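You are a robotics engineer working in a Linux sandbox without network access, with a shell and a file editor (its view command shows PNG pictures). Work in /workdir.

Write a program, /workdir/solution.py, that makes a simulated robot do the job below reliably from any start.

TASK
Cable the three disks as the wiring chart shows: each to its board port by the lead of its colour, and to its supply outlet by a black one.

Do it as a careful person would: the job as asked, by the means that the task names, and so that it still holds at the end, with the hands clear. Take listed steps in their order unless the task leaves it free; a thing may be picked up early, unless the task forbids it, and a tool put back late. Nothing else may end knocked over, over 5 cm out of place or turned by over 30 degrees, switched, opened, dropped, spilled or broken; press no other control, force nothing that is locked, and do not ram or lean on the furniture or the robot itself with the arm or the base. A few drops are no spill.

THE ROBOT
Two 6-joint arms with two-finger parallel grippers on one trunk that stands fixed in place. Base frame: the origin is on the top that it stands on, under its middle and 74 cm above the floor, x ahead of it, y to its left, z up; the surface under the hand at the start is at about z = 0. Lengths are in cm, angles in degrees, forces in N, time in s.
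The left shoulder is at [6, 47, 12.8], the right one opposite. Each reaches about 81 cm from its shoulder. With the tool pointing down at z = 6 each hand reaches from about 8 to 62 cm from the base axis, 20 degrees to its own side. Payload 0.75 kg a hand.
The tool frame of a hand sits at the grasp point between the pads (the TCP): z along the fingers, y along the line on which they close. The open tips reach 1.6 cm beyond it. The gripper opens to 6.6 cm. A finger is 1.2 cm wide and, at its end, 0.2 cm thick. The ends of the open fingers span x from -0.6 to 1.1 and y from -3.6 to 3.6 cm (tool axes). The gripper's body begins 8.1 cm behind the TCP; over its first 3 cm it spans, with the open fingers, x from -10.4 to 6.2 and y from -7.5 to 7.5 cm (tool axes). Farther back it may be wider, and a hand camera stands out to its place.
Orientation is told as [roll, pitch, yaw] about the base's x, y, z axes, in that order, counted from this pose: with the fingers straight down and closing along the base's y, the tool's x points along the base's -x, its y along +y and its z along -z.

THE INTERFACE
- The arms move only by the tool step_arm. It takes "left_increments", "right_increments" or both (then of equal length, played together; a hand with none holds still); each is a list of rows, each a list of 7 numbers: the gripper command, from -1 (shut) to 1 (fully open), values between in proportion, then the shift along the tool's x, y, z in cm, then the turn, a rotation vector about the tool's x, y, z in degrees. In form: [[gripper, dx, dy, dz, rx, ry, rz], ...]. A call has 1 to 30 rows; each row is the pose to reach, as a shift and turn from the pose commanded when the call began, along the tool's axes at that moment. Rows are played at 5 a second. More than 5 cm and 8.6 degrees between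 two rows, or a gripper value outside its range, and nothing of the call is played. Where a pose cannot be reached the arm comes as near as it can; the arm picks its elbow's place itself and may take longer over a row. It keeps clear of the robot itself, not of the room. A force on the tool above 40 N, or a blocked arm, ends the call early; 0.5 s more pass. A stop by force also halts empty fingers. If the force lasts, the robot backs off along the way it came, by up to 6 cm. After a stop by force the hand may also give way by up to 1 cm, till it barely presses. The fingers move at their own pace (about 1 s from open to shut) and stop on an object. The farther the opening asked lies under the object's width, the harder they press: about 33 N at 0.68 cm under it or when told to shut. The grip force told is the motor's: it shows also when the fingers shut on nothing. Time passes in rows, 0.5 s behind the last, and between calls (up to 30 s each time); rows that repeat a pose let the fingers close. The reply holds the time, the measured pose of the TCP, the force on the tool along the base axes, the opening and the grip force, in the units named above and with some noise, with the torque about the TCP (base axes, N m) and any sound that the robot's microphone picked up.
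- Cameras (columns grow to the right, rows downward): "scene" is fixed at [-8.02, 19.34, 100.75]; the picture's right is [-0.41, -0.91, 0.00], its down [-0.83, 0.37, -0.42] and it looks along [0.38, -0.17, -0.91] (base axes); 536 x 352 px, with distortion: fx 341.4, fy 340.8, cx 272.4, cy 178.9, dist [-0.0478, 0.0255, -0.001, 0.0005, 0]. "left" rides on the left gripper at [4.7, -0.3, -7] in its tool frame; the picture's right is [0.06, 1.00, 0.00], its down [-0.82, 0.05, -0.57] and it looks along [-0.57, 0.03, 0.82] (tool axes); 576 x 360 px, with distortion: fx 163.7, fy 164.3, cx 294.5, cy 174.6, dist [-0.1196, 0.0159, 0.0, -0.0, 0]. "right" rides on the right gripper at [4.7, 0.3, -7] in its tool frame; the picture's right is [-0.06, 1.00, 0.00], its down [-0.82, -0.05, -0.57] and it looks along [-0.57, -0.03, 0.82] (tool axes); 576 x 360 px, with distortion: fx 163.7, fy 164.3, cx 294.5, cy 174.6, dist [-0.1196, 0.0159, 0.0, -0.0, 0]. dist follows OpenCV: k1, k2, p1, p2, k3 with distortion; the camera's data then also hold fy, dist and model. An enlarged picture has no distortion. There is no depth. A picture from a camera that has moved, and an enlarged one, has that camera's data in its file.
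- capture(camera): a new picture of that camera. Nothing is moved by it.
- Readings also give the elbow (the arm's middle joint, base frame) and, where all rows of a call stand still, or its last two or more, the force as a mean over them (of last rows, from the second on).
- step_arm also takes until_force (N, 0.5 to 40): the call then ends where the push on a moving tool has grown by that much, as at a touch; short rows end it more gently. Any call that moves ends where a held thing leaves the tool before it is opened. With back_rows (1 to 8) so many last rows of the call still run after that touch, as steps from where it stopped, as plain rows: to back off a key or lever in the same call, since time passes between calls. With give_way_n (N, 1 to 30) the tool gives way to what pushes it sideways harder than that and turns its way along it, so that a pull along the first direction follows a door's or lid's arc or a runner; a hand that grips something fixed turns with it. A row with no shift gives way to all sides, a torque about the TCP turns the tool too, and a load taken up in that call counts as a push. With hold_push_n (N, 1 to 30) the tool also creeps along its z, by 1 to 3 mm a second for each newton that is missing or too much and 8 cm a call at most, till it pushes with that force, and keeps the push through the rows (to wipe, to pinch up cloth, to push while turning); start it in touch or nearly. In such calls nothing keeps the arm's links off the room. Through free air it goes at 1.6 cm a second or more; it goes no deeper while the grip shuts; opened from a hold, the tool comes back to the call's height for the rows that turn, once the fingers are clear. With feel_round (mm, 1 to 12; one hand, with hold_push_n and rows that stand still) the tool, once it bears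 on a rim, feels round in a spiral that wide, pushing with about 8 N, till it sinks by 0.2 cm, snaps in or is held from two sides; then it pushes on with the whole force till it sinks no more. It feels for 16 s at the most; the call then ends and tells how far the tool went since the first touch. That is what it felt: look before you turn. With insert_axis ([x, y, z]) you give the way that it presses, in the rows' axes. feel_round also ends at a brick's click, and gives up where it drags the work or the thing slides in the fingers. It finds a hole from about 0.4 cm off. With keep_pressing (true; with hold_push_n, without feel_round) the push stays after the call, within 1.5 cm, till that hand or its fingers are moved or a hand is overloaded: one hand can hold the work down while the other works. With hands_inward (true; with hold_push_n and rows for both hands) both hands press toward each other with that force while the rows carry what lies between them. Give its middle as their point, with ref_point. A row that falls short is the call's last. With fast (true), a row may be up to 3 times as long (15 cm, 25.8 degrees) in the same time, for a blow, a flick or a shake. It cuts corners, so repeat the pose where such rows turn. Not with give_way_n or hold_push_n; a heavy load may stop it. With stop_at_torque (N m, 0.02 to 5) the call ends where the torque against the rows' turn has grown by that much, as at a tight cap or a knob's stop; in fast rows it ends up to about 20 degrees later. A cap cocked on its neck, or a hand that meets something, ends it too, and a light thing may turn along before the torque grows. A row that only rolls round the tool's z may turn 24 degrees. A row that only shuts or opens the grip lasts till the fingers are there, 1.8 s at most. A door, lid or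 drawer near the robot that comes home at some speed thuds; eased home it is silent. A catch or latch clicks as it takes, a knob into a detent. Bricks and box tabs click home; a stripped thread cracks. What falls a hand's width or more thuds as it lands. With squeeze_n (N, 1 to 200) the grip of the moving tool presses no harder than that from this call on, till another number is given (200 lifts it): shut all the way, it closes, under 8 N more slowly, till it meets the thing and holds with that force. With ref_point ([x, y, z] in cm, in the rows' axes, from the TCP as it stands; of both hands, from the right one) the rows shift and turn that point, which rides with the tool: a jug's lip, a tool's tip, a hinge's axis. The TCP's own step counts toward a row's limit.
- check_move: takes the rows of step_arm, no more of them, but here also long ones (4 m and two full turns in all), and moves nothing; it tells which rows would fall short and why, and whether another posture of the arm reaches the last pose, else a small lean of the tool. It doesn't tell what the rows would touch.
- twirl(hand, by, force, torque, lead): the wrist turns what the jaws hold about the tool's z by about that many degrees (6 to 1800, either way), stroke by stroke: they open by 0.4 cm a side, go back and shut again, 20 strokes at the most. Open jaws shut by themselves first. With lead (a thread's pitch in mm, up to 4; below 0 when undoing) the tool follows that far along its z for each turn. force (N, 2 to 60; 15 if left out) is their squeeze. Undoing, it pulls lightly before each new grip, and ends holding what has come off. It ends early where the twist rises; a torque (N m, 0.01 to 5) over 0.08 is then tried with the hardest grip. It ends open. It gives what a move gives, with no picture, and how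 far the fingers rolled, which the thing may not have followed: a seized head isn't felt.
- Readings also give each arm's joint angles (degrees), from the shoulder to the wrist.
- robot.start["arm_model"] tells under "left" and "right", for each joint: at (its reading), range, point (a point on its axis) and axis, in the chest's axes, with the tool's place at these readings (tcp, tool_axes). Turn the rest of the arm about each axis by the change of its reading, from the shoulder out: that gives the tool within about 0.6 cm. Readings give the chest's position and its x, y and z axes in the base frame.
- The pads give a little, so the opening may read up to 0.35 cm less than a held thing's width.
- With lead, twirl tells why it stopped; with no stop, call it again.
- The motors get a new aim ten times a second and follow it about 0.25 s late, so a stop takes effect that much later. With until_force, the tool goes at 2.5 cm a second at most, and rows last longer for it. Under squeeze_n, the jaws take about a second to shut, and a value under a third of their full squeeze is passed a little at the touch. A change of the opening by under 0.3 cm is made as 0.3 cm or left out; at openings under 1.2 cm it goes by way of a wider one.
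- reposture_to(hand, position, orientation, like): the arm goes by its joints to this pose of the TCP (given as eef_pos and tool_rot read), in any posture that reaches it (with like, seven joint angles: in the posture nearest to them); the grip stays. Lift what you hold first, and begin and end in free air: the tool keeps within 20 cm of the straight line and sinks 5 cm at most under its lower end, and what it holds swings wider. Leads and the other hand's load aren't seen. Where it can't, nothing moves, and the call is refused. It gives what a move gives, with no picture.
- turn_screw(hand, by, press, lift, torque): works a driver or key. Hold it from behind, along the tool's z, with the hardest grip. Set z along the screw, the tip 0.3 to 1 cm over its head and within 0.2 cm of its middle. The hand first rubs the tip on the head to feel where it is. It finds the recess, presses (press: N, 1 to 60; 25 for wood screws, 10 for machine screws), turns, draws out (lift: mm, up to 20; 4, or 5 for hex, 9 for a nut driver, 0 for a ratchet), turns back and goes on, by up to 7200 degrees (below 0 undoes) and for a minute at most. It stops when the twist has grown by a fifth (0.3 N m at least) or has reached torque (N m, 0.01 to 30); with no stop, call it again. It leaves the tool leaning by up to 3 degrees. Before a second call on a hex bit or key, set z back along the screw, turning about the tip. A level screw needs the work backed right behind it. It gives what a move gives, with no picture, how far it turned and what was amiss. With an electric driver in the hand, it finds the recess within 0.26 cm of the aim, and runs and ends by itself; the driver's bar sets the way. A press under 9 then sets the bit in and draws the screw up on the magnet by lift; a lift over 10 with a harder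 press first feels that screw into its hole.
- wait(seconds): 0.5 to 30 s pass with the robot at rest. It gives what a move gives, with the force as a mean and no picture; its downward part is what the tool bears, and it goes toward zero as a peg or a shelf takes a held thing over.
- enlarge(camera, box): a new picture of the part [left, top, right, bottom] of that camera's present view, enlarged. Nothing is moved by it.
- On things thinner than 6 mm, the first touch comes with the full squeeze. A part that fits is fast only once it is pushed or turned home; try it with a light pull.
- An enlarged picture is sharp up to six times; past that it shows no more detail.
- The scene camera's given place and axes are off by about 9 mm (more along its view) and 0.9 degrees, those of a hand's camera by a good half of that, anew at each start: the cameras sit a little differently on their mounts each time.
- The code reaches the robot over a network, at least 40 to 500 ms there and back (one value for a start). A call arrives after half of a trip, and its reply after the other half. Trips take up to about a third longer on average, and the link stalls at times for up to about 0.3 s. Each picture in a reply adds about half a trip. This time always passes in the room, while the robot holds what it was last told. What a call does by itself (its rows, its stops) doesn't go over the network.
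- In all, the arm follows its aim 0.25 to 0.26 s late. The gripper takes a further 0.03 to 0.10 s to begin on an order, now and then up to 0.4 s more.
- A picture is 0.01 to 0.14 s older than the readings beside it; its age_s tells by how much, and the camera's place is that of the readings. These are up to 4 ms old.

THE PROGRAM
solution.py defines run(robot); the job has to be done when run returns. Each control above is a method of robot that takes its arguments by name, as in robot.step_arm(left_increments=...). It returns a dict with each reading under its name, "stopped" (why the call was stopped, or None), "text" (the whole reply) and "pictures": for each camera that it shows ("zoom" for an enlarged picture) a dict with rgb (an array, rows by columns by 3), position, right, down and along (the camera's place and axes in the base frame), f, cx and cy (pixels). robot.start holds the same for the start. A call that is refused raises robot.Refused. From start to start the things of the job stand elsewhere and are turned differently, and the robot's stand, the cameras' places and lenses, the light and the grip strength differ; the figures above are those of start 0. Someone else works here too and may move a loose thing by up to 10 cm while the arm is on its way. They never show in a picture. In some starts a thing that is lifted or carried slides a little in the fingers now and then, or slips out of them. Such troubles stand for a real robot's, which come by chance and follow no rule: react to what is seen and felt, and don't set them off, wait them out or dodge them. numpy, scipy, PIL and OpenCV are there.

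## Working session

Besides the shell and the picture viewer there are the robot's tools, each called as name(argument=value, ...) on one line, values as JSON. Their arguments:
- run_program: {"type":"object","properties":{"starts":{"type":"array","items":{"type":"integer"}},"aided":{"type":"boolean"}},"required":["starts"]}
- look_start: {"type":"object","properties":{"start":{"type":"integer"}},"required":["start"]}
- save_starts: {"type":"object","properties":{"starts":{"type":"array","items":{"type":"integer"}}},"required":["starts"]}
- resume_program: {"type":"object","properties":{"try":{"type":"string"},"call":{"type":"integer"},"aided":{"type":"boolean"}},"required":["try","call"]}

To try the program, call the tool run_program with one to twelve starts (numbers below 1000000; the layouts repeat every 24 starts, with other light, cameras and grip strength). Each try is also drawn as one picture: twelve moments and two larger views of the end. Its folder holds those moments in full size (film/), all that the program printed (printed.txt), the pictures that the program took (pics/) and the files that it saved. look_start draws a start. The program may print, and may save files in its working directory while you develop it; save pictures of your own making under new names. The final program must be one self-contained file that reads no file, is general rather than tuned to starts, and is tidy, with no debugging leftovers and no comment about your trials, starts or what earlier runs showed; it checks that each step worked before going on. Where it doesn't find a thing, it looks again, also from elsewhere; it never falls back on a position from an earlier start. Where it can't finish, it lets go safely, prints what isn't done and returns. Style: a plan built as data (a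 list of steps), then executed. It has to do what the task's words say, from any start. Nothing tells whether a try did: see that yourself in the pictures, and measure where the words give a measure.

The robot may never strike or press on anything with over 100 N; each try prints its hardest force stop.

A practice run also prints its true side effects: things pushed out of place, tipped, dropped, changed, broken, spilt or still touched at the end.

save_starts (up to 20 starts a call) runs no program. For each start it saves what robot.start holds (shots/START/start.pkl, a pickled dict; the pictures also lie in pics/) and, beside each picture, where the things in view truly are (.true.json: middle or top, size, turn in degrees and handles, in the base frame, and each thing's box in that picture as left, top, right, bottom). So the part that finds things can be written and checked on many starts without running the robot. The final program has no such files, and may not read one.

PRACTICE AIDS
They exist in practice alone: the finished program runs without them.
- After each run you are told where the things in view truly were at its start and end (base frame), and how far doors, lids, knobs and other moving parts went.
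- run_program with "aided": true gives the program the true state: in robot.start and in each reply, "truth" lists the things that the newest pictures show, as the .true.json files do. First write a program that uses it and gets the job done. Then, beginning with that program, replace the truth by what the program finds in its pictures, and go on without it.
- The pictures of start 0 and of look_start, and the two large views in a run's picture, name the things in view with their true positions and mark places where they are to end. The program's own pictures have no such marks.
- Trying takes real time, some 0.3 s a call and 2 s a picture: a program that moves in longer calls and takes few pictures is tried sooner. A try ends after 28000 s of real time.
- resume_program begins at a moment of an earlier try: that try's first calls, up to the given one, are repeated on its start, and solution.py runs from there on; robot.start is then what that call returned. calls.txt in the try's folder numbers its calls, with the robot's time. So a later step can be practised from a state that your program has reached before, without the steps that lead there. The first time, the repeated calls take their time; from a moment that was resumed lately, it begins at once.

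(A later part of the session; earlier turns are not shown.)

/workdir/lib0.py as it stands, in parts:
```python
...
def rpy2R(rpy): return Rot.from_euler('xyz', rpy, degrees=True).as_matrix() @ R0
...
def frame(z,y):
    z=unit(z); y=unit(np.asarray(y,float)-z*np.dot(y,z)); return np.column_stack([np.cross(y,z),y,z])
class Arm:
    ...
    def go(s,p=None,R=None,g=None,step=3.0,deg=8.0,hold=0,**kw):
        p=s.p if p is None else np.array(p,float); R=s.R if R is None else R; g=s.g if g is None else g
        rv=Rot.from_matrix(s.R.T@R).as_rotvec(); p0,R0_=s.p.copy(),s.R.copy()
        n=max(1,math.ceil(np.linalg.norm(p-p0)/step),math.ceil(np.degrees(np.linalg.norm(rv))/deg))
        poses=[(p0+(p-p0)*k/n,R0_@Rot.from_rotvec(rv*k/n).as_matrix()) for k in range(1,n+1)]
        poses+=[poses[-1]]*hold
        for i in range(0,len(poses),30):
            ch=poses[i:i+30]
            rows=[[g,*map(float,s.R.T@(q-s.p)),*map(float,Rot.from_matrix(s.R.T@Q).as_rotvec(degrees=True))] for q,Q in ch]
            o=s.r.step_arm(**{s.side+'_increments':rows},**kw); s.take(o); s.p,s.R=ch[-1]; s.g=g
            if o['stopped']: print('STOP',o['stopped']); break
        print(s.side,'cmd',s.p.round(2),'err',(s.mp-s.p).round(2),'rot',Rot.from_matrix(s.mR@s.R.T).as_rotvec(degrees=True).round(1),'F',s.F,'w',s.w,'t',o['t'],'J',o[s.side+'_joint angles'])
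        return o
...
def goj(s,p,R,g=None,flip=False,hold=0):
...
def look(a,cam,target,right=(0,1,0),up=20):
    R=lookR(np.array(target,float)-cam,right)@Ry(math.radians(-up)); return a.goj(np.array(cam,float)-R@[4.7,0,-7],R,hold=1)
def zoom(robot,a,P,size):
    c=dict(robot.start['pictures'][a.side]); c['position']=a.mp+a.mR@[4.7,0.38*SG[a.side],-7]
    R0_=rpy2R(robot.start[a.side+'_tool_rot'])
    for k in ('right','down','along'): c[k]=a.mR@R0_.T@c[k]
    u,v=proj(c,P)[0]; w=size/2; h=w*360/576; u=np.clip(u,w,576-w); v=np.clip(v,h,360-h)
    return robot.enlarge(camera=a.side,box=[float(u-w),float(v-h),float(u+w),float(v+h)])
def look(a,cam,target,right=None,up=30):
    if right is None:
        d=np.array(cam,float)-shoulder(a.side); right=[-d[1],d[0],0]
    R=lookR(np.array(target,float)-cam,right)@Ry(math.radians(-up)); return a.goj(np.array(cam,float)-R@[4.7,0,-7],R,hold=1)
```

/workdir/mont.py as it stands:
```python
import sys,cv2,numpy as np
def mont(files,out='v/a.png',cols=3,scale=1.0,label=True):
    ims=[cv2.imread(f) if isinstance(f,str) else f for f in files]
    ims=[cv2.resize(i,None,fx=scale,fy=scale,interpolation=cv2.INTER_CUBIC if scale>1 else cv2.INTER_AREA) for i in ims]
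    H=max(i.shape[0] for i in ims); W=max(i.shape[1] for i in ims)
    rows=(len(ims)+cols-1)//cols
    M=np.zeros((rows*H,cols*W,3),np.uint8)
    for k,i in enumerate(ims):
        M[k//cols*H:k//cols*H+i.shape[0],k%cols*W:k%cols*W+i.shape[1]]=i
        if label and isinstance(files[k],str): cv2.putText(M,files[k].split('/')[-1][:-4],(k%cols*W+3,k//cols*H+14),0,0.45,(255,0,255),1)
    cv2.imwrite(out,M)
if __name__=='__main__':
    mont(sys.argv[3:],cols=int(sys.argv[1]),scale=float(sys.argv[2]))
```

View /workdir/v/a.png

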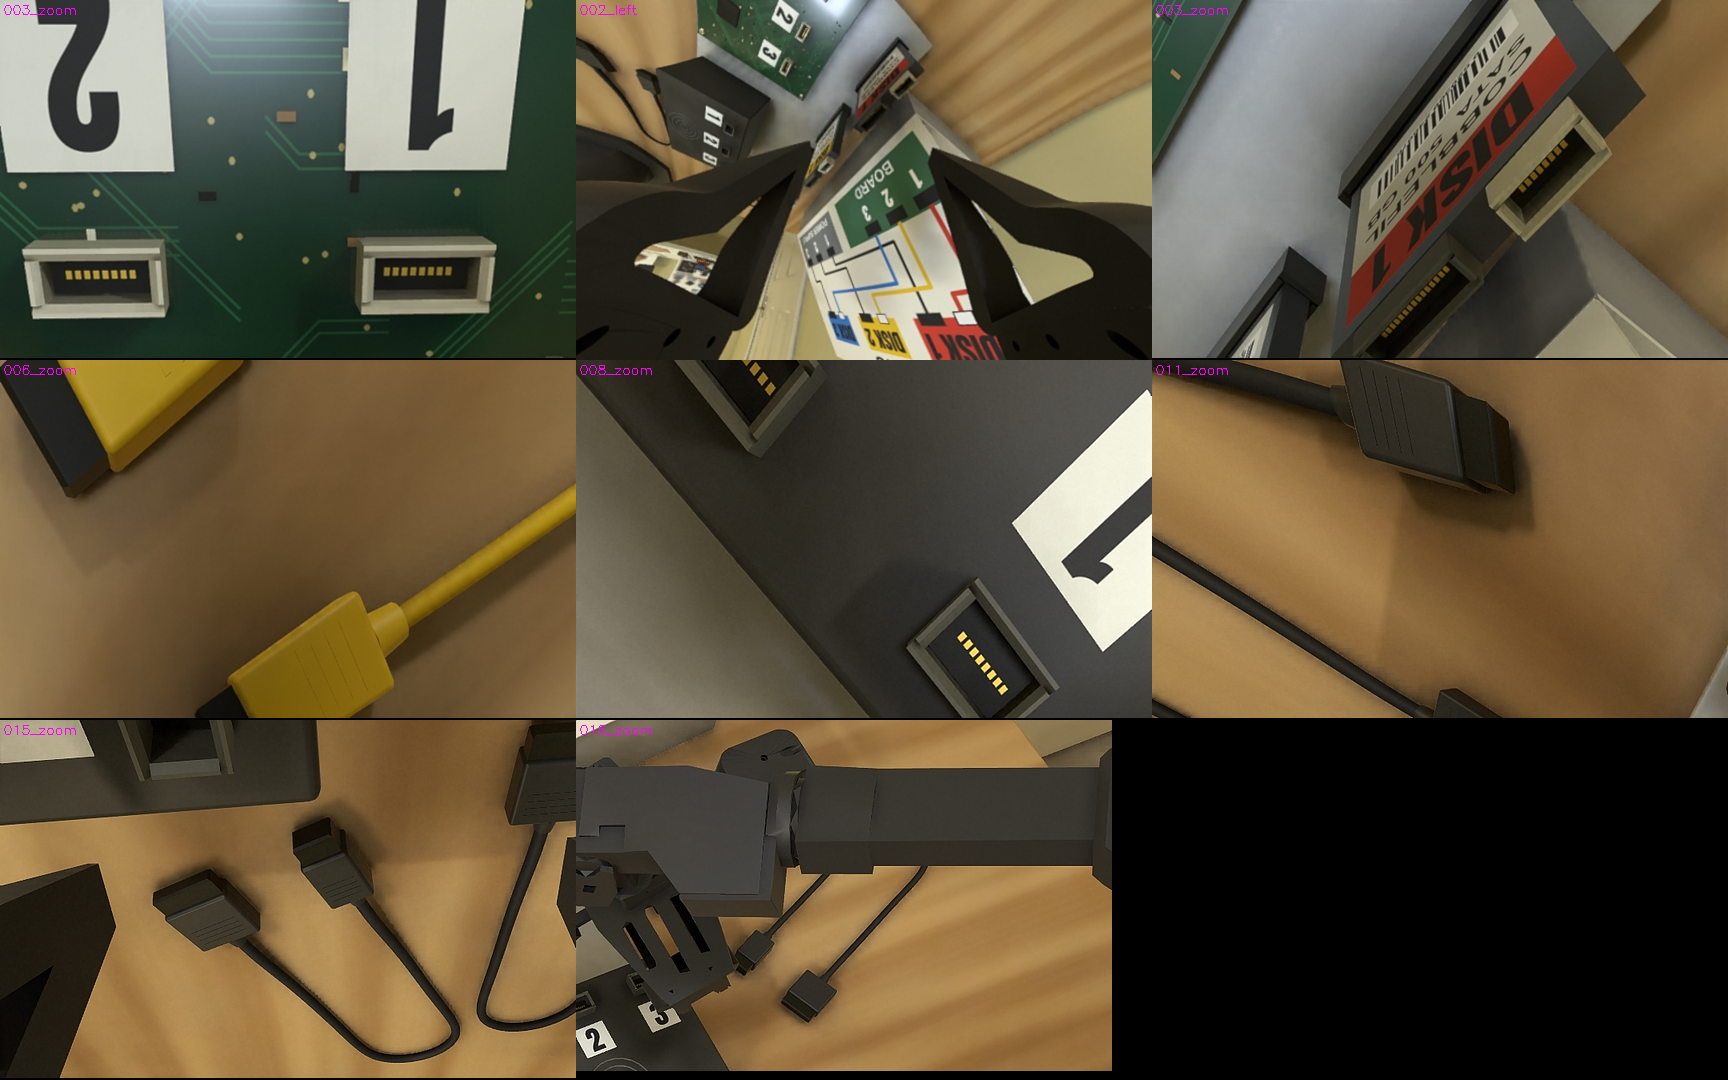

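View /workdir/runs/006_start0/film.png

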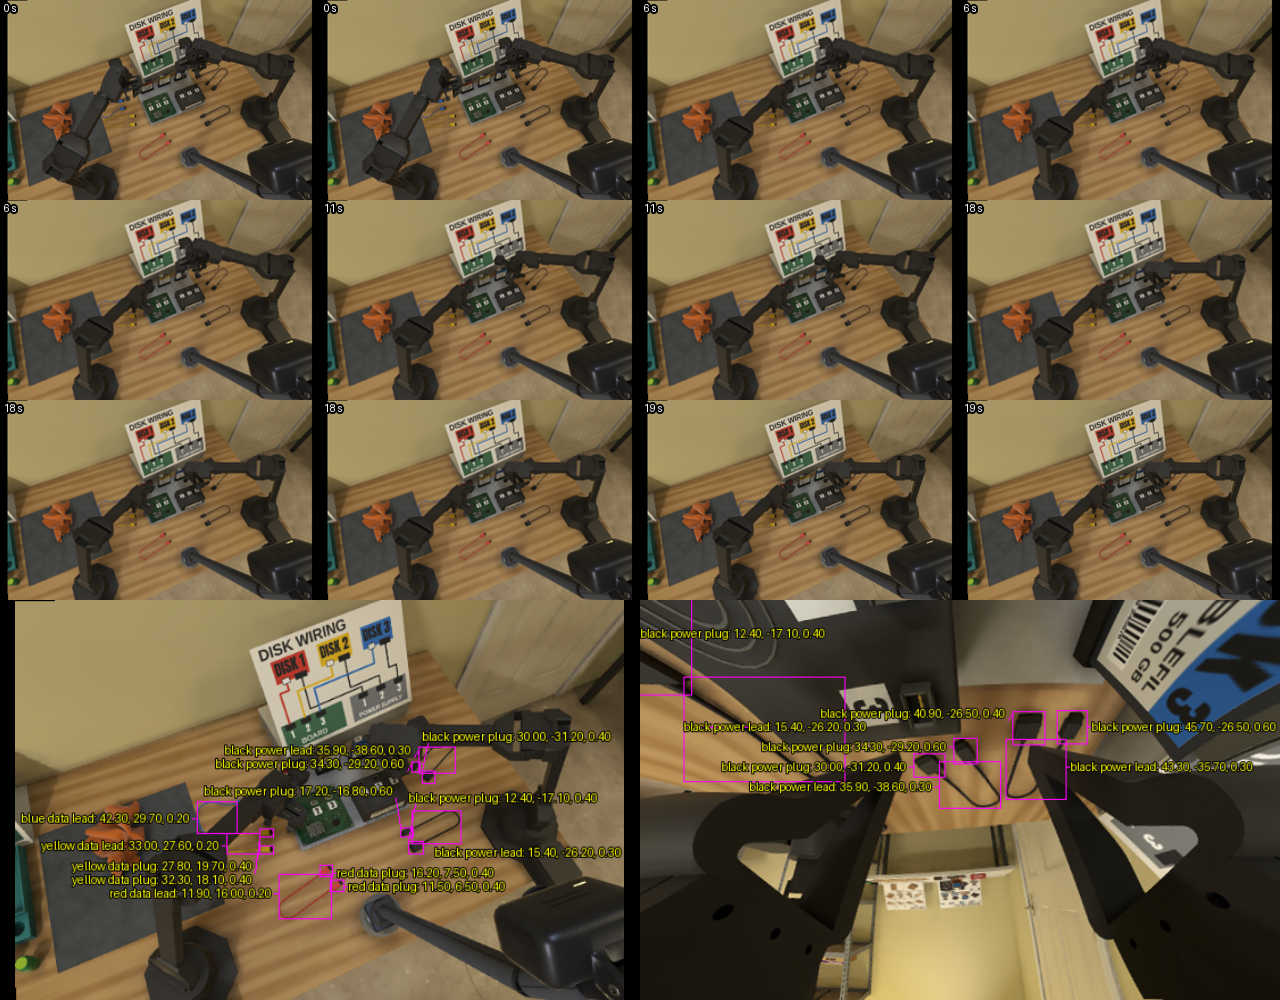

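```bash
cd /workdir; sed -i "s/if o\['stopped'\]: print('STOP',o\['stopped'\]); break/if o['stopped']: print('STOP',o['stopped']); s.p,s.R=s.mp.copy(),s.mR.copy(); break/" lib0.py
cat >> lib0.py <<'EOF'
def G(w): return w/3.3-1
def truth(o,key):
    for t in o.get('truth',[]):
        if key in t['name']: print('   ',{k:v for k,v in t.items() if k!='box'})
def pickR(yaw,al,var=1):
    a=-np.array([math.cos(math.radians(yaw)),math.sin(math.radians(yaw)),0]); al=math.radians(al); up=np.array([0,0,1.])
    z=math.cos(al)*a-math.sin(al)*up; x=var*(math.sin(al)*a+math.cos(al)*up)
    return np.column_stack([x,np.cross(z,x),z]),a
def servo(A,p,R=None,n=2,**kw):
    for i in range(n): A.go(A.p+(np.array(p)-A.mp),hold=1,**kw)
EOF
cat lib0.py > solution.py; cat >> solution.py <<'EOF'
def run(robot):
    L,R=Arm(robot,'left'),Arm(robot,'right')
    Q,a=pickR(102,60)
    P=np.array([16.2,7.5,0.4])-a*0.4
    T=P-Q[:,2]*1.0
    L.goj(T+[0,0,10],Q,g=G(4)); L.go(T+[0,0,2.5],hold=1); servo(L,T+[0,0,2.5])
    robot.capture(camera='left')
    R.goj([20,-16,14],frame([0,1,-0.8],[-1,0,0]))
    zoom(robot,R,T,160)
    L.go(L.p-[0,0,3.5],step=0.3,until_force=5)
    robot.capture(camera='left')
    zoom(robot,R,T,100)
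    L.go(g=-1,hold=4)
    robot.capture(camera='left')
    L.go(L.p+[0,0,10],step=2)
    truth(robot.capture(camera='right'),'red')
    L.go(L.p+[0,0,12],step=2)
    R.goj([20,-16,18],frame([0,1,0.3],[-1,0,0]))
    truth(robot.capture(camera='right'),'red')
    L.goj([22,10,38],frame([0,-1,-0.6],Q[:,1]))
    for i in range(4):
        truth(robot.capture(camera='right'),'red')
        robot.wait(seconds=0.5+i)
    robot.capture(camera='left')
EOF
```

```text
(no output)
```

run_program(starts=[0], aided=true)

```text
start 0: the program crashed; ended at 28 s after 17 calls; force stops 0; side effects: none; picture: runs/007_start0/film.png
truly, at the start (base frame, cm): red data lead middle [11.9, 16.0, 0.2]; red data plug middle [11.5, 6.5, 0.4], turned 102.0 degrees; red data plug middle [16.2, 7.5, 0.4], turned 102.0 degrees; black power lead middle [15.4, -26.2, 0.3]; black power plug middle [12.4, -17.1, 0.4], turned -86.0 degrees; black power plug middle [17.2, -16.8, 0.6], turned -86.0 degrees; yellow data lead middle [33.0, 27.6, 0.2]; yellow data plug middle [27.8, 19.7, 0.4], turned 71.0 degrees; yellow data plug middle [32.3, 18.1, 0.4], turned 71.0 degrees; black power lead middle [35.9, -38.6, 0.3]; black power plug middle [30.0, -31.2, 0.4], turned -66.0 degrees; black power plug middle [34.3, -29.2, 0.6], turned -66.0 degrees; blue data lead middle [42.3, 29.7, 0.2]; blue data plug middle [38.9, 21.8, 0.4], turned 96.0 degrees; blue data plug middle [43.7, 21.0, 0.4], turned 71.0 degrees; black power lead middle [43.3, -35.7, 0.3]
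truly, at the end (base frame, cm): red data lead middle [11.9, 16.0, 0.2]; red data plug middle [11.5, 6.5, 0.4], turned 102.0 degrees; red data plug middle [16.2, 7.5, 0.4], turned 102.0 degrees; black power lead middle [15.4, -26.2, 0.3]; black power plug middle [12.4, -17.1, 0.4], turned -86.0 degrees; black power plug middle [17.2, -16.8, 0.6], turned -86.0 degrees; yellow data lead middle [33.0, 27.6, 0.2]; yellow data plug middle [27.8, 19.7, 0.4], turned 71.0 degrees; yellow data plug middle [32.3, 18.1, 0.4], turned 71.0 degrees; black power lead middle [35.9, -38.6, 0.3]; black power plug middle [34.3, -29.2, 0.6], turned -66.0 degrees; blue data lead middle [42.3, 29.7, 0.2]; blue data plug middle [38.9, 21.8, 0.4], turned 96.0 degrees; blue data plug middle [43.7, 21.0, 0.4], turned 71.0 degrees; black power lead middle [43.3, -35.7, 0.3]; black power plug middle [40.9, -26.5, 0.4], turned -90.0 degrees
 [ 0.37  0.23 -0.01] rot [ 0.3 -0.4 -0.3] F [ 7.5  9.5 -2.3] w 6.6 t 14.7 J [47.7, -18.4, 0.0, 142.4, -109.8, -33.6, 84.0] [  48.  -19.  143. -111.  -34.   85.]
STOP stopped in row 5 (left hand): the force on the tool changed by as much as was asked; the commanded pose now lies on the row's line, as far along as the tool got
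left cmd [15.93  8.28  2.82] err [0. 0. 0.] rot [0. 0. 0.] F [-0.3 -2.1 -2.5] w 4.0 t 16.8 J [75.0, 6.6, 0.0, 130.3, 5.7, 12.7, 171.6]
left cmd [15.93  8.28  2.82] err [ 0.11  0.13 -0.07] rot [ 0.5 -0.4  0. ] F [ 0.   1.3 -3.5] w 0.0 t 19.8 J [75.0, 6.6, 0.0, 130.3, 3.8, 13.0, 173.3]
left cmd [15.93  8.28 12.82] err [-0.11  0.24 -0.8 ] rot [ 1.1  0.1 -0.1] F [-0.9  0.1 -9.5] w 0.0 t 22.0 J [75.2, -5.1, 0.0, 122.5, 1.9, 33.2, 175.7]
    {'name': 'red data lead', 'centre': [11.9, 16.0, 0.2], 'corners': [[11.1, 8.3, 0.4], [15.8, 9.3, 0.4], [12.2, 22.2, 0.2], [9.0, 21.5, 0.2]], 'top_z': 0.5}
    {'name': 'red data plug', 'centre': [11.5, 6.5, 0.4], 'size': [0.8, 1.6, 3.0], 'yaw': 102.0, 'tilt': 90, 'foot_top_z': [0.0, 0.9]}
    {'name': 'red data plug', 'centre': [16.2, 7.5, 0.4], 'size': [0.8, 1.6, 3.0], 'yaw': 102.0, 'tilt': 90, 'foot_top_z': [0.0, 0.9]}
left cmd [15.93  8.28 24.82] err [ 0.   -0.07 -0.83] rot [ 1.2  0.4 -0.6] F [-0.9 -0.5 -7.8] w 0.0 t 24.4 J [74.7, -10.5, 0.0, 104.3, 2.2, 57.0, 175.3]
right cmdj [ 20. -16.  18.] err [0.28 0.46 0.1 ] rot [ 0.3 -0.7  0. ] F [2.7 2.4 6.3] w 6.6 t 27.6 J [40.7, 10.2, 0.0, 154.8, -47.1, -97.0, 10.6] [ 40.  10. 156. -48. -97.  11.]
    {'name': 'red data lead', 'centre': [11.9, 16.0, 0.2], 'corners': [[11.1, 8.3, 0.4], [15.8, 9.3, 0.4], [12.2, 22.2, 0.2], [9.0, 21.5, 0.2]], 'top_z': 0.5}
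    {'name': 'red data plug', 'centre': [11.5, 6.5, 0.4], 'size': [0.8, 1.6, 3.0], 'yaw': 102.0, 'tilt': 90, 'foot_top_z': [0.0, 0.9]}
    {'name': 'red data plug', 'centre': [16.2, 7.5, 0.4], 'size': [0.8, 1.6, 3.0], 'yaw': 102.0, 'tilt': 90, 'foot_top_z': [0.0, 0.9]}
Traceback (most recent call last):
  File "solution.py", line 117, in run
    L.goj([22,10,38],frame([0,-1,-0.6],Q[:,1]))
    ~~~~~^^^^^^^^^^^^^^^^^^^^^^^^^^^^^^^^^^^^^^
  File "solution.py", line 56, in goj
    q0=min(ik(s.side,s.p,s.R),key=lambda q:np.abs(q-joints(s.o,s.side)).sum())
ValueError: min() iterable argument is empty
```

```bash
cd /workdir; head -5 runs/007_start0/printed.txt; python3 mont.py 3 1 $(ls runs/007_start0/pics/*.png | grep -v 000_ | head -6)
```

```text
left cmdj [16.01  8.38 11.27] err [ 0.25 -0.07 -0.54] rot [ 1.4 -0.4 -0.2] F [  3.1 -11.2   0.5] w 4.0 t 3.5 J [74.5, -3.1, 0.0, 122.7, 2.3, 31.6, 174.4] [ 75.  -4. 123.   3.  31. 174.]
left cmd [16.01  8.38  3.77] err [ 0.3  -0.25  0.5 ] rot [-0.5 -0.6  0. ] F [ 0.7 -1.7  5.8] w 4.0 t 5.1 J [74.5, 4.7, 0.0, 129.1, 5.1, 15.7, 171.7]
left cmd [15.72  8.63  3.26] err [ 0.37 -0.12  0.51] rot [-0.3 -0.8 -0.1] F [ 2.5 -2.1  5.6] w 4.0 t 6.2 J [74.7, 4.8, 0.0, 130.2, 4.7, 14.5, 172.1]
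left cmd [15.64  8.5   3.26] err [ 0.27 -0.    0.36] rot [-0.2 -0.6  0. ] F [-0.3  2.6  4.3] w 4.0 t 7.4 J [75.0, 5.0, 0.0, 130.2, 4.4, 14.5, 172.8]
right cmdj [ 20. -16.  14.] err [ 0.37  0.23 -0.01] rot [ 0.3 -0.4 -0.3] F [ 7.5  9.5 -2.3] w 6.6 t 14.7 J [47.7, -18.4, 0.0, 142.4, -109.8, -33.6, 84.0] [  48.  -19.  143. -111.  -34.   85.]
```

View /workdir/v/a.png

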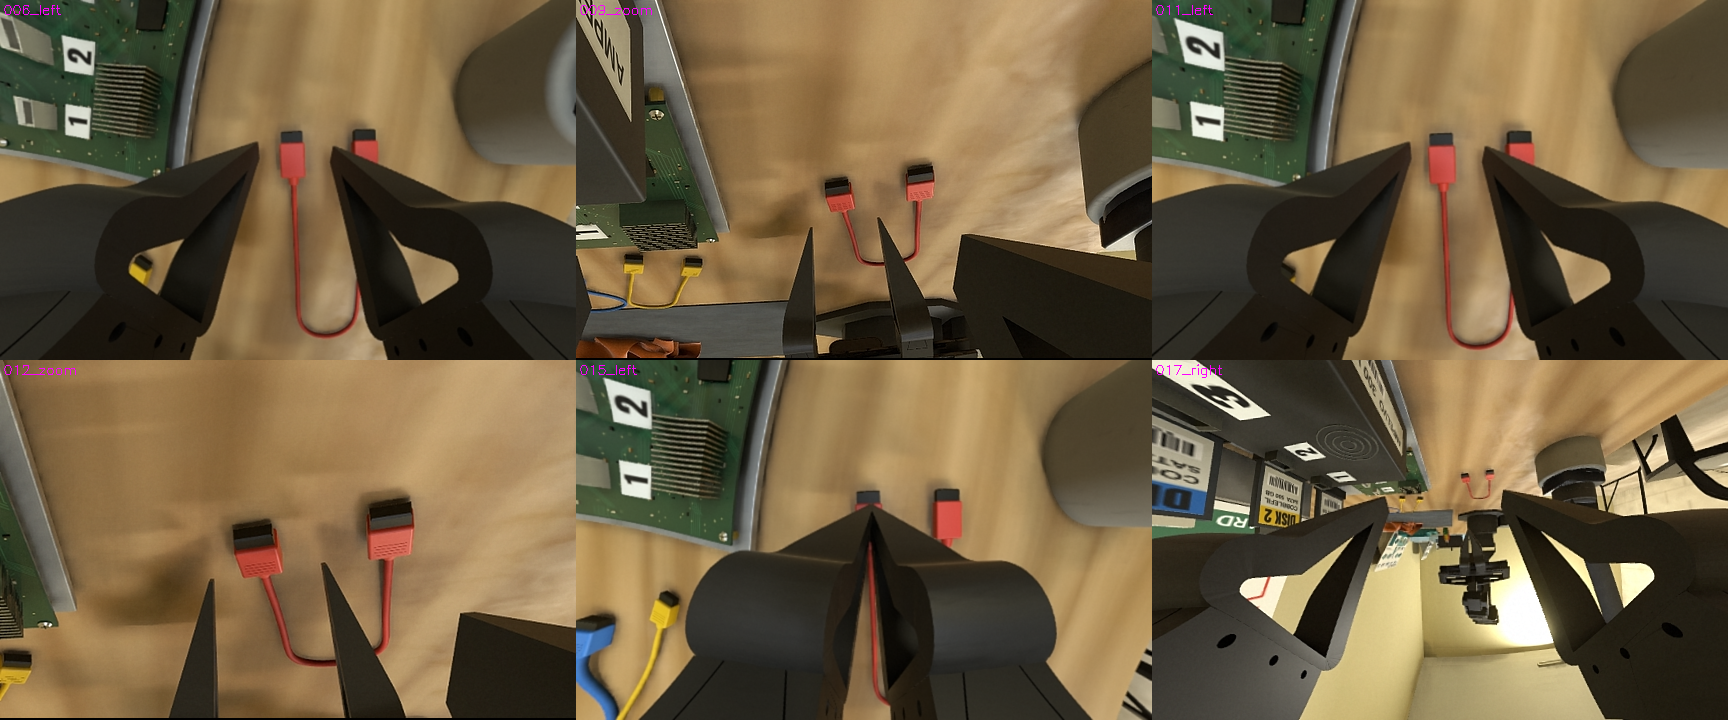

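```bash
cd /workdir; sed -i "s/q0=min(ik(s.side,s.p,s.R),key=lambda q:np.abs(q-joints(s.o,s.side)).sum())/q0=min(ik(s.side,s.p,s.R) or [joints(s.o,s.side)],key=lambda q:np.abs(q-joints(s.o,s.side)).sum())/; s/if key in t\['name'\]: print('   ',{k:v for k,v in t.items() if k!='box'})/if key in t['name']: print('   ',*[v for k,v in t.items() if k in ('name','centre','yaw','tilt','corners')])/" lib0.py
cat lib0.py > solution.py; cat >> solution.py <<'EOF'
def run(robot):
    L,R=Arm(robot,'left'),Arm(robot,'right')
    Q,a=pickR(102,60)
    P=np.array([16.2,7.5,0.4])-a*0.4
    T=P-Q[:,2]*1.0
    L.goj(T+[0,0,10],Q,g=G(4)); L.go(T+[0,0,2.5],hold=1); servo(L,T+[0,0,2.5])
    R.goj([20,-16,14],frame([0,1,-0.8],[-1,0,0]))
    for i in range(7): L.go(L.p-[0,0,0.5],step=0.5)
    zoom(robot,R,T,100)
    L.go(g=-1,hold=4)
    robot.capture(camera='left')
    L.go(L.p+[0,0,10],step=2)
    truth(robot.capture(camera='right'),'red')
    L.go(L.p+[0,0,12],step=2)
    R.goj([20,-16,18],frame([0,1,-0.3],[-1,0,0]))
    truth(robot.capture(camera='right'),'red')
    L.goj([22,10,38],frame([0,-1,-0.6],Q[:,1]))
    for i in range(4):
        truth(robot.capture(camera='right'),'red')
        robot.wait(seconds=0.5+i)
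    robot.capture(camera='left')
EOF
```

```text
(no output)
```

run_program(starts=[0], aided=true)

```text
start 0: the program ran to its end; ended at 46 s after 30 calls; force stops 1, the hardest at 61 N; side effects: rig red lead b is still touched; picture: runs/008_start0/film.png
truly, at the start (base frame, cm): red data lead middle [11.9, 16.0, 0.2]; red data plug middle [11.5, 6.5, 0.4], turned 102.0 degrees; red data plug middle [16.2, 7.5, 0.4], turned 102.0 degrees; black power lead middle [15.4, -26.2, 0.3]; black power plug middle [12.4, -17.1, 0.4], turned -86.0 degrees; black power plug middle [17.2, -16.8, 0.6], turned -86.0 degrees; yellow data lead middle [33.0, 27.6, 0.2]; yellow data plug middle [27.8, 19.7, 0.4], turned 71.0 degrees; yellow data plug middle [32.3, 18.1, 0.4], turned 71.0 degrees; black power lead middle [35.9, -38.6, 0.3]; black power plug middle [30.0, -31.2, 0.4], turned -66.0 degrees; black power plug middle [34.3, -29.2, 0.6], turned -66.0 degrees; blue data lead middle [42.3, 29.7, 0.2]; blue data plug middle [38.9, 21.8, 0.4], turned 96.0 degrees; blue data plug middle [43.7, 21.0, 0.4], turned 71.0 degrees; black power lead middle [43.3, -35.7, 0.3]
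truly, at the end (base frame, cm): red data lead middle [22.6, 14.8, 21.3]; red data plug middle [21.1, 15.5, 4.7], turned -79.0 degrees; red data plug middle [22.1, 8.7, 35.5], turned -98.0 degrees; black power lead middle [15.4, -26.2, 0.3]; black power plug middle [12.4, -17.1, 0.4], turned -86.0 degrees; black power plug middle [17.2, -16.8, 0.6], turned -86.0 degrees; yellow data lead middle [33.0, 27.6, 0.2]; yellow data plug middle [27.8, 19.7, 0.4], turned 71.0 degrees; yellow data plug middle [32.3, 18.1, 0.4], turned 71.0 degrees; black power lead middle [35.9, -38.6, 0.3]; black power plug middle [30.0, -31.2, 0.4], turned -66.0 degrees; black power plug middle [34.3, -29.2, 0.6], turned -66.0 degrees; blue data lead middle [42.3, 29.7, 0.2]; blue data plug middle [38.9, 21.8, 0.4], turned 96.0 degrees; blue data plug middle [43.7, 21.0, 0.4], turned 71.0 degrees; black power lead middle [43.3, -35.7, 0.3]
0.5]
left cmd [15.65  8.54  0.27] err [ 0.41 -0.23  1.44] rot [-1.2 -0.9 -0.1] F [-0.1 18.6 32.8] w 3.95 t 20.2 J [74.9, 8.2, 0.0, 131.5, 7.4, 9.0, 169.6]
STOP stopped in row 1 (left hand): the force on the tool passed its limit at 61 N (the readings are from after the stop); the commanded pose is now the measured one
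left cmd [16.06  8.32  1.71] err [0. 0. 0.] rot [0. 0. 0.] F [-1.7  2.6  4.5] w 3.98 t 21.3 J [74.7, 8.1, 0.0, 131.8, 9.7, 8.5, 166.8]
left cmd [16.06  8.32  1.71] err [-0.05  0.02 -0.01] rot [ 0.1  0.  -0.1] F [-1.1  2.6  0.6] w 1.48 t 23.9 J [74.8, 8.1, 0.0, 131.8, 9.2, 8.6, 167.3]
left cmd [16.06  8.32 11.71] err [-0.16  0.26 -1.18] rot [ 1.5  0.5 -0.1] F [-0.2  0.3 -9.2] w 1.48 t 26.1 J [74.8, -4.0, 0.0, 124.7, 2.9, 29.1, 173.9]
    red data lead [13.1, 16.0, 4.3] [[11.4, 8.1, 0.8], [16.0, 9.8, 9.4], [14.2, 21.8, 4.1], [11.3, 21.5, 2.6]]
    red data plug [11.6, 6.4, 0.6] 36.0 84
    red data plug [16.2, 8.0, 9.3] 46.0 88
left cmd [16.06  8.32 23.71] err [ 0.   -0.1  -1.03] rot [ 1.4  0.5 -0.1] F [ 0.1  0.1 -7.7] w 1.48 t 28.5 J [74.7, -10.8, 0.0, 107.4, 1.9, 53.2, 175.1]
right cmdj [ 20. -16.  18.] err [ 0.24  0.37 -0.47] rot [-0.6  0.  -0. ] F [ 6.9  8.1 -1.8] w 6.6 t 30.1 J [40.8, -18.4, 0.0, 149.4, -75.8, -48.2, 50.1] [ 40. -20. 150. -76. -49.  51.]
    red data lead [14.4, 14.6, 12.3] [[16.6, 9.6, 21.6], [15.8, 19.2, 13.2], [14.7, 19.2, 10.7], [11.6, 7.9, 2.5]]
    red data plug [11.5, 6.5, 1.4] 1.0 53
    red data plug [16.8, 7.8, 21.5] 43.0 88
left cmdj [22. 10. 38.] err [ 0.07 -0.27 -1.32] rot [1.5 0.8 0.3] F [-1.7 -2.4 -8. ] w 1.48 t 32.9 J [51.7, -18.2, 0.0, 100.1, 40.0, 54.6, 138.1] [ 51. -19.  99.  41.  55. 137.]
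    red data lead [24.4, 16.3, 21.9] [[22.1, 10.4, 34.7], [26.2, 17.1, 20.6], [25.5, 19.8, 7.4], [22.1, 10.4, 34.7]]
    red data plug [25.7, 20.1, 5.6] -90.0 12
    red data plug [22.1, 8.7, 35.5] -98.0 115
    red data lead [23.0, 15.2, 21.4] [[22.1, 10.4, 34.7], [24.7, 16.1, 20.7], [22.1, 16.5, 7.5], [22.1, 10.4, 34.7]]
    red data plug [22.1, 16.5, 4.8] -81.0 1
    red data plug [22.1, 8.7, 35.5] -98.0 115
    red data lead [22.6, 14.8, 21.3] [[22.1, 10.4, 34.7], [22.1, 10.4, 34.7], [24.3, 15.8, 20.6], [21.2, 15.6, 6.5]]
    red data plug [21.1, 15.5, 4.7] -79.0 4
    red data plug [22.1, 8.7, 35.5] -98.0 115
    red data lead [22.6, 14.8, 21.3] [[22.1, 10.4, 34.7], [22.1, 10.4, 34.7], [24.3, 15.8, 20.6], [21.2, 15.6, 6.5]]
    red data plug [21.1, 15.5, 4.7] -79.0 4
    red data plug [22.1, 8.7, 35.5] -98.0 115
```

```bash
cd /workdir; D=$(ls -d runs/*/ | tail -1); grep -v '^   ' $D/printed.txt | sed -n 6,13p | cut -c1-120; python3 mont.py 3 1 $(ls $D/pics/*.png | grep -v 000_ | head -9)
```

```text
left cmd [15.65  8.54  2.77] err [ 0.36 -0.17  0.58] rot [-0.5 -0.5  0.3] F [ 1.5 -3.3  5.1] w 4.0 t 15.3 J [75.0, 5.6, 
left cmd [15.65  8.54  2.27] err [ 0.34 -0.22  0.57] rot [-0.5 -0.5  0.2] F [ 0.5 -2.8  6. ] w 4.0 t 16.3 J [74.9, 6.4, 
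left cmd [15.65  8.54  1.77] err [ 0.33 -0.17  0.54] rot [-0.5 -0.5  0.3] F [ 1.  -2.9  6.6] w 4.0 t 17.3 J [75.0, 7.2, 
left cmd [15.65  8.54  1.27] err [ 0.31 -0.2   0.57] rot [-0.5 -0.5  0.2] F [ 0.3 -2.4  5. ] w 4.0 t 18.2 J [75.0, 8.0, 
left cmd [15.65  8.54  0.77] err [ 0.36 -0.24  0.96] rot [-0.7 -0.8 -0.1] F [ 0.2  8.4 17.9] w 3.98 t 19.2 J [75.0, 8.3,
left cmd [15.65  8.54  0.27] err [ 0.41 -0.23  1.44] rot [-1.2 -0.9 -0.1] F [-0.1 18.6 32.8] w 3.95 t 20.2 J [74.9, 8.2,
STOP stopped in row 1 (left hand): the force on the tool passed its limit at 61 N (the readings are from after the stop)
left cmd [16.06  8.32  1.71] err [0. 0. 0.] rot [0. 0. 0.] F [-1.7  2.6  4.5] w 3.98 t 21.3 J [74.7, 8.1, 0.0, 131.8, 9.
```

View /workdir/v/a.png

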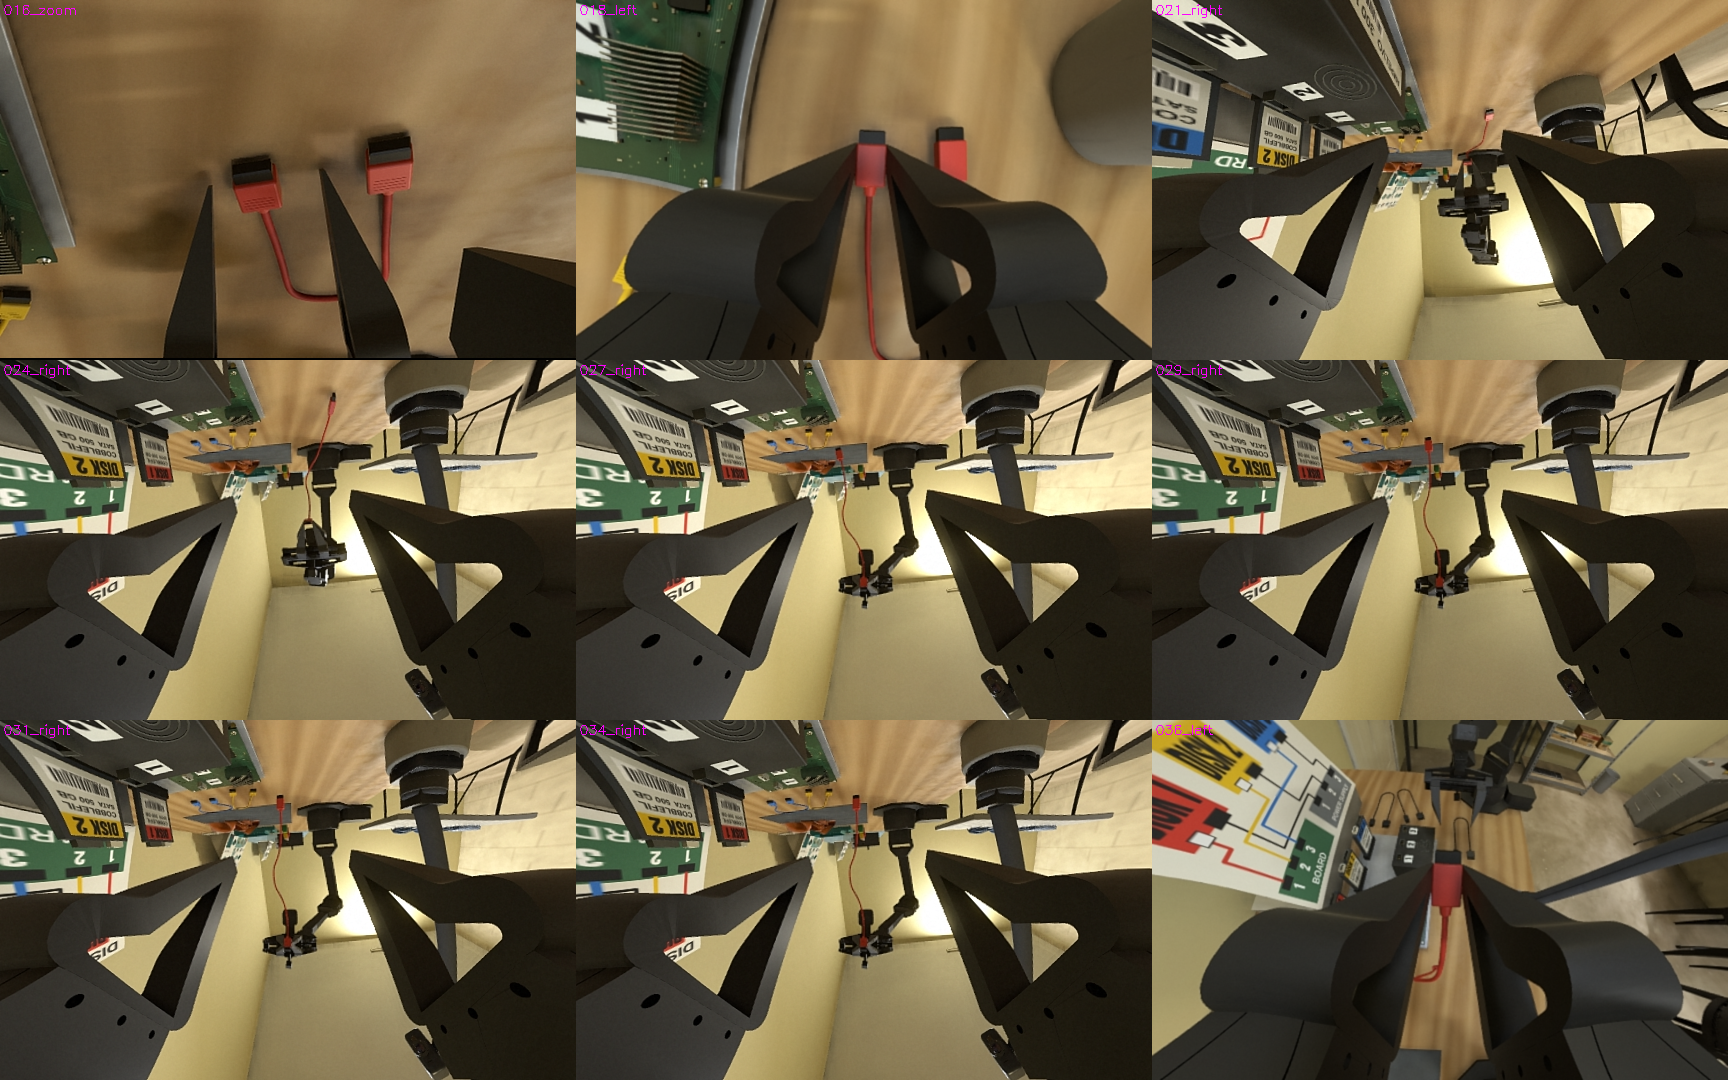

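```bash
cd /workdir; cat lib0.py > solution.py; cat >> solution.py <<'EOF'
def run(robot):
    L,R=Arm(robot,'left'),Arm(robot,'right')
    def shots(A,pts,size=170):
        robot.enlarge(camera=A.side,box=[0,0,576,360])
        for P in pts: zoom(robot,A,P,size)
    pts=[[30,4,1],[29,-12,6],[42,5,9],[42,-10,9]]
    L.goj([25,30,25],L.R)
    look(R,[30,-6,32],[33,-4,0],right=[0,1,0],up=30); shots(R,pts+[[30,19,0],[32,-30,0],[14,7,0],[15,-17,0]])
    look(R,[12,-8,24],[35,-4,4],right=[0,1,0],up=28); shots(R,pts)
    look(R,[30,-28,24],[35,-4,4],up=28,right=[-1,0.2,0]); shots(R,pts)
    R.goj([25,-30,25],rpy2R([0,0,0]))
    look(L,[30,22,24],[35,-2,4],up=28,right=[1,0.2,0]); shots(L,pts)
    look(L,[38,4,30],[38,0,4],up=30,right=[0,1,0]); shots(L,pts)
    look(L,[16,10,16],[38,0,5],up=25,right=[0.3,1,0]); shots(L,pts)
EOF
```

```text
(no output)
```

run_program(starts=[0], aided=true)

```text
start 0: the program crashed; ended at 31 s after 30 calls; force stops 0; side effects: none; picture: runs/009_start0/film.png
truly, at the start (base frame, cm): red data lead middle [11.9, 16.0, 0.2]; red data plug middle [11.5, 6.5, 0.4], turned 102.0 degrees; red data plug middle [16.2, 7.5, 0.4], turned 102.0 degrees; black power lead middle [15.4, -26.2, 0.3]; black power plug middle [12.4, -17.1, 0.4], turned -86.0 degrees; black power plug middle [17.2, -16.8, 0.6], turned -86.0 degrees; yellow data lead middle [33.0, 27.6, 0.2]; yellow data plug middle [27.8, 19.7, 0.4], turned 71.0 degrees; yellow data plug middle [32.3, 18.1, 0.4], turned 71.0 degrees; black power lead middle [35.9, -38.6, 0.3]; black power plug middle [30.0, -31.2, 0.4], turned -66.0 degrees; black power plug middle [34.3, -29.2, 0.6], turned -66.0 degrees; blue data lead middle [42.3, 29.7, 0.2];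 blue data plug middle [38.9, 21.8, 0.4], turned 96.0 degrees; blue data plug middle [43.7, 21.0, 0.4], turned 71.0 degrees; black power lead middle [43.3, -35.7, 0.3]
truly, at the end (base frame, cm): red data lead middle [11.9, 16.0, 0.2]; red data plug middle [11.5, 6.5, 0.4], turned 102.0 degrees; red data plug middle [16.2, 7.5, 0.4], turned 102.0 degrees; black power lead middle [15.4, -26.2, 0.3]; black power plug middle [12.4, -17.1, 0.4], turned -86.0 degrees; black power plug middle [17.2, -16.8, 0.6], turned -86.0 degrees; yellow data lead middle [33.0, 27.6, 0.2]; yellow data plug middle [27.8, 19.7, 0.4], turned 71.0 degrees; yellow data plug middle [32.3, 18.1, 0.4], turned 71.0 degrees; black power lead middle [35.9, -38.6, 0.3]; black power plug middle [30.0, -31.2, 0.4], turned -66.0 degrees; black power plug middle [34.3, -29.2, 0.6], turned -66.0 degrees; blue data lead middle [42.3, 29.7, 0.2]; blue data plug middle [38.9, 21.8, 0.4], turned 96.0 degrees; blue data plug middle [43.7, 21.0, 0.4], turned 71.0 degrees; black power lead middle [43.3, -35.7, 0.3]
left cmdj [25. 30. 25.] err [-0.02 -0.4  -0.  ] rot [ 0.1  0.4 -0. ] F [ 5.4 -6.7  7. ] w 6.6 t 1.7 J [42.4, -18.5, 0.0, 104.9, 0.1, 94.5, 42.3] [ 42. -19. 106.  -0.  94.  42.]
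right cmdj [34.74 -5.54 25.04] err [ 0.13 -0.1   0.33] rot [ 0.2 -0.5 -0.1] F [-13.8 -19.8 -13.4] w 6.6 t 3.5 J [54.5, 32.2, 0.0, 37.7, 1.6, 106.6, 54.7] [ 55.  32.  38.   2. 106.  55.]
right cmdj [20.13 -7.02 21.98] err [-0.02  0.29 -0.69] rot [-0.9 -0.1 -0.3] F [-0.1 15.6  2.2] w 6.6 t 9.7 J [88.7, 5.2, 0.0, 96.6, -43.5, 73.9, 95.8] [ 89.   4.  97. -43.  74.  96.]
right cmdj [ 31.66 -19.93  22.2 ] err [ 0.21  0.13 -0.27] rot [0.3 0.6 0. ] F [8.5 7.  1.1] w 6.6 t 17.2 J [30.4, -15.5, 0.0, 119.0, -138.7, -52.0, 113.1] [  31.  -16.  119. -140.  -52.  114.]
right cmdj [ 25. -30.  25.] err [ 0.24 -0.12 -0.44] rot [-0.2  0.2 -0.5] F [ 0.9  0.1 -7.8] w 6.6 t 25.3 J [41.3, -19.2, 0.0, 106.4, 0.0, 93.1, 41.8] [ 42. -20. 106.   0.  94.  42.]
left cmdj [31.66 13.93 22.2 ] err [-0.13  0.06  0.64] rot [-0.5 -0.4  0. ] F [ 0.7 -1.1  6.6] w 6.6 t 29.1 J [40.6, -10.4, 0.0, 112.5, 36.0, 46.1, -56.0] [ 41. -10. 113.  36.  46. -56.]
Traceback (most recent call last):
  File "solution.py", line 110, in run
    look(L,[38,4,30],[38,0,4],up=30,right=[0,1,0]); shots(L,pts)
    ~~~~^^^^^^^^^^^^^^^^^^^^^^^^^^^^^^^^^^^^^^^^^^
  File "solution.py", line 87, in look
    R=lookR(np.array(target,float)-cam,right)@Ry(math.radians(-up)); return a.goj(np.array(cam,float)-R@[4.7,0,-7],R,hold=1)
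                                                                            ~~~~~^^^^^^^^^^^^^^^^^^^^^^^^^^^^^^^^^^^^^^^^^^^
  File "solution.py", line 57, in goj
    c=ik(s.side,np.array(p,float),R); assert c,'no ik'
                                             ^
AssertionError: no ik
```

save_starts(starts=[24,48,1000,5016,77777,123456])

```text
shots/24: start.pkl, pics/000_scene.true.json, pics/000_right.true.json, pics/000_left.true.json
shots/48: start.pkl, pics/000_scene.true.json, pics/000_right.true.json, pics/000_left.true.json
shots/1000: start.pkl, pics/000_scene.true.json, pics/000_right.true.json, pics/000_left.true.json
shots/5016: start.pkl, pics/000_scene.true.json, pics/000_right.true.json, pics/000_left.true.json
shots/77777: start.pkl, pics/000_scene.true.json, pics/000_right.true.json, pics/000_left.true.json
shots/123456: start.pkl, pics/000_scene.true.json, pics/000_right.true.json, pics/000_left.true.json
```

```bash
cd /workdir; D=$(ls -d runs/*/ | tail -1); echo $D; ls $D/pics/*.png | xargs -n1 basename | tr '\n' ' '; python3 -c "
import pickle,numpy as np,json
from lib0 import *
np.set_printoptions(precision=2,suppress=True,linewidth=200)
for i in [0,24,48,1000,16,5016,77777,17,123456]:
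    s=pickle.load(open(f'shots/{i}/start.pkl','rb'))
    c=s['pictures']['right']; R=rpy2R(s['right_tool_rot']); p=np.array(s['right_eef_pos'])
    print(i,i%24,'cam',R.T@(c['position']-p),c['f'],c['dist'][:2],p,s['pictures']['scene']['position'],[t['centre'] for t in json.load(open(f'shots/{i}/pics/000_left.true.json'))['things'] if t['name']=='yellow data plug'])
"
```

```text
runs/009_start0/
000_left.png 000_right.png 000_scene.png 003_zoom.png 004_zoom.png 005_zoom.png 006_zoom.png 008_zoom.png 009_zoom.png 010_zoom.png 011_zoom.png 012_zoom.png 014_zoom.png 015_zoom.png 017_zoom.png 018_zoom.png 019_zoom.png 022_zoom.png 023_zoom.png 024_zoom.png 025_zoom.png 026_zoom.png 030_zoom.png 031_zoom.png 032_zoom.png 033_zoom.png 035_zoom.png 0 0 cam [ 4.71  0.42 -7.  ] 163.7 [-0.12  0.02] [ 32.68 -13.57  23.46] [ -8.02  19.34 100.75] [[27.8, 19.7, 0.4], [32.3, 18.1, 0.4]]
24 0 cam [ 4.68  0.35 -6.99] 163.7 [-0.12  0.02] [34.47 -8.12 23.35] [-25.46  57.75  64.99] [[27.8, 19.7, 0.4], [32.3, 18.1, 0.4]]
48 0 cam [ 4.7   0.39 -6.99] 163.7 [-0.12  0.02] [ 33.2  -12.28  25.94] [  8.55 -87.29  50.66] [[27.8, 19.7, 0.4], [32.3, 18.1, 0.4]]
1000 16 cam [ 4.7   0.42 -6.98] 163.7 [-0.12  0.02] [ 33.83 -44.42  32.2 ] [-24.47  54.87  83.87] [[31.9, -4.3, 0.4], [36.6, -5.3, 0.4]]
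16 16 cam [ 4.7   0.41 -7.03] 163.7 [-0.12  0.02] [ 29.65 -38.75  29.93] [-18.3   47.98  93.86] [[31.9, -4.3, 0.4], [36.6, -5.3, 0.4]]
5016 0 cam [ 4.73  0.38 -6.96] 163.7 [-0.12  0.02] [ 33.51 -11.34  23.46] [ 17.82 -80.14  66.45] [[27.8, 19.7, 0.4], [32.3, 18.1, 0.4]]
77777 17 cam [ 4.73  0.38 -7.  ] 163.7 [-0.12  0.02] [ 31.06 -17.05  23.55] [ 11.46 -80.44  65.75] [[26.6, 15.2, 0.4], [31.4, 15.3, 0.4]]
17 17 cam [ 4.74  0.37 -6.98] 163.7 [-0.12  0.02] [ 31.6  -16.05  26.39] [  8.8  -81.17  63.94] [[26.6, 15.2, 0.4], [31.4, 15.3, 0.4]]
123456 0 cam [ 4.72  0.37 -7.  ] 163.7 [-0.12  0.02] [34.2  -9.18 23.4 ] [-175.95  170.74   99.32] [[27.8, 19.7, 0.4], [32.3, 18.1, 0.4]]
```

```bash
cd /workdir; D=runs/009_start0/pics; python3 mont.py 3 1 $D/{003,004,005,006,008,014,015,017,018,019,022,024}_zoom.png
```

```text
(no output)
```

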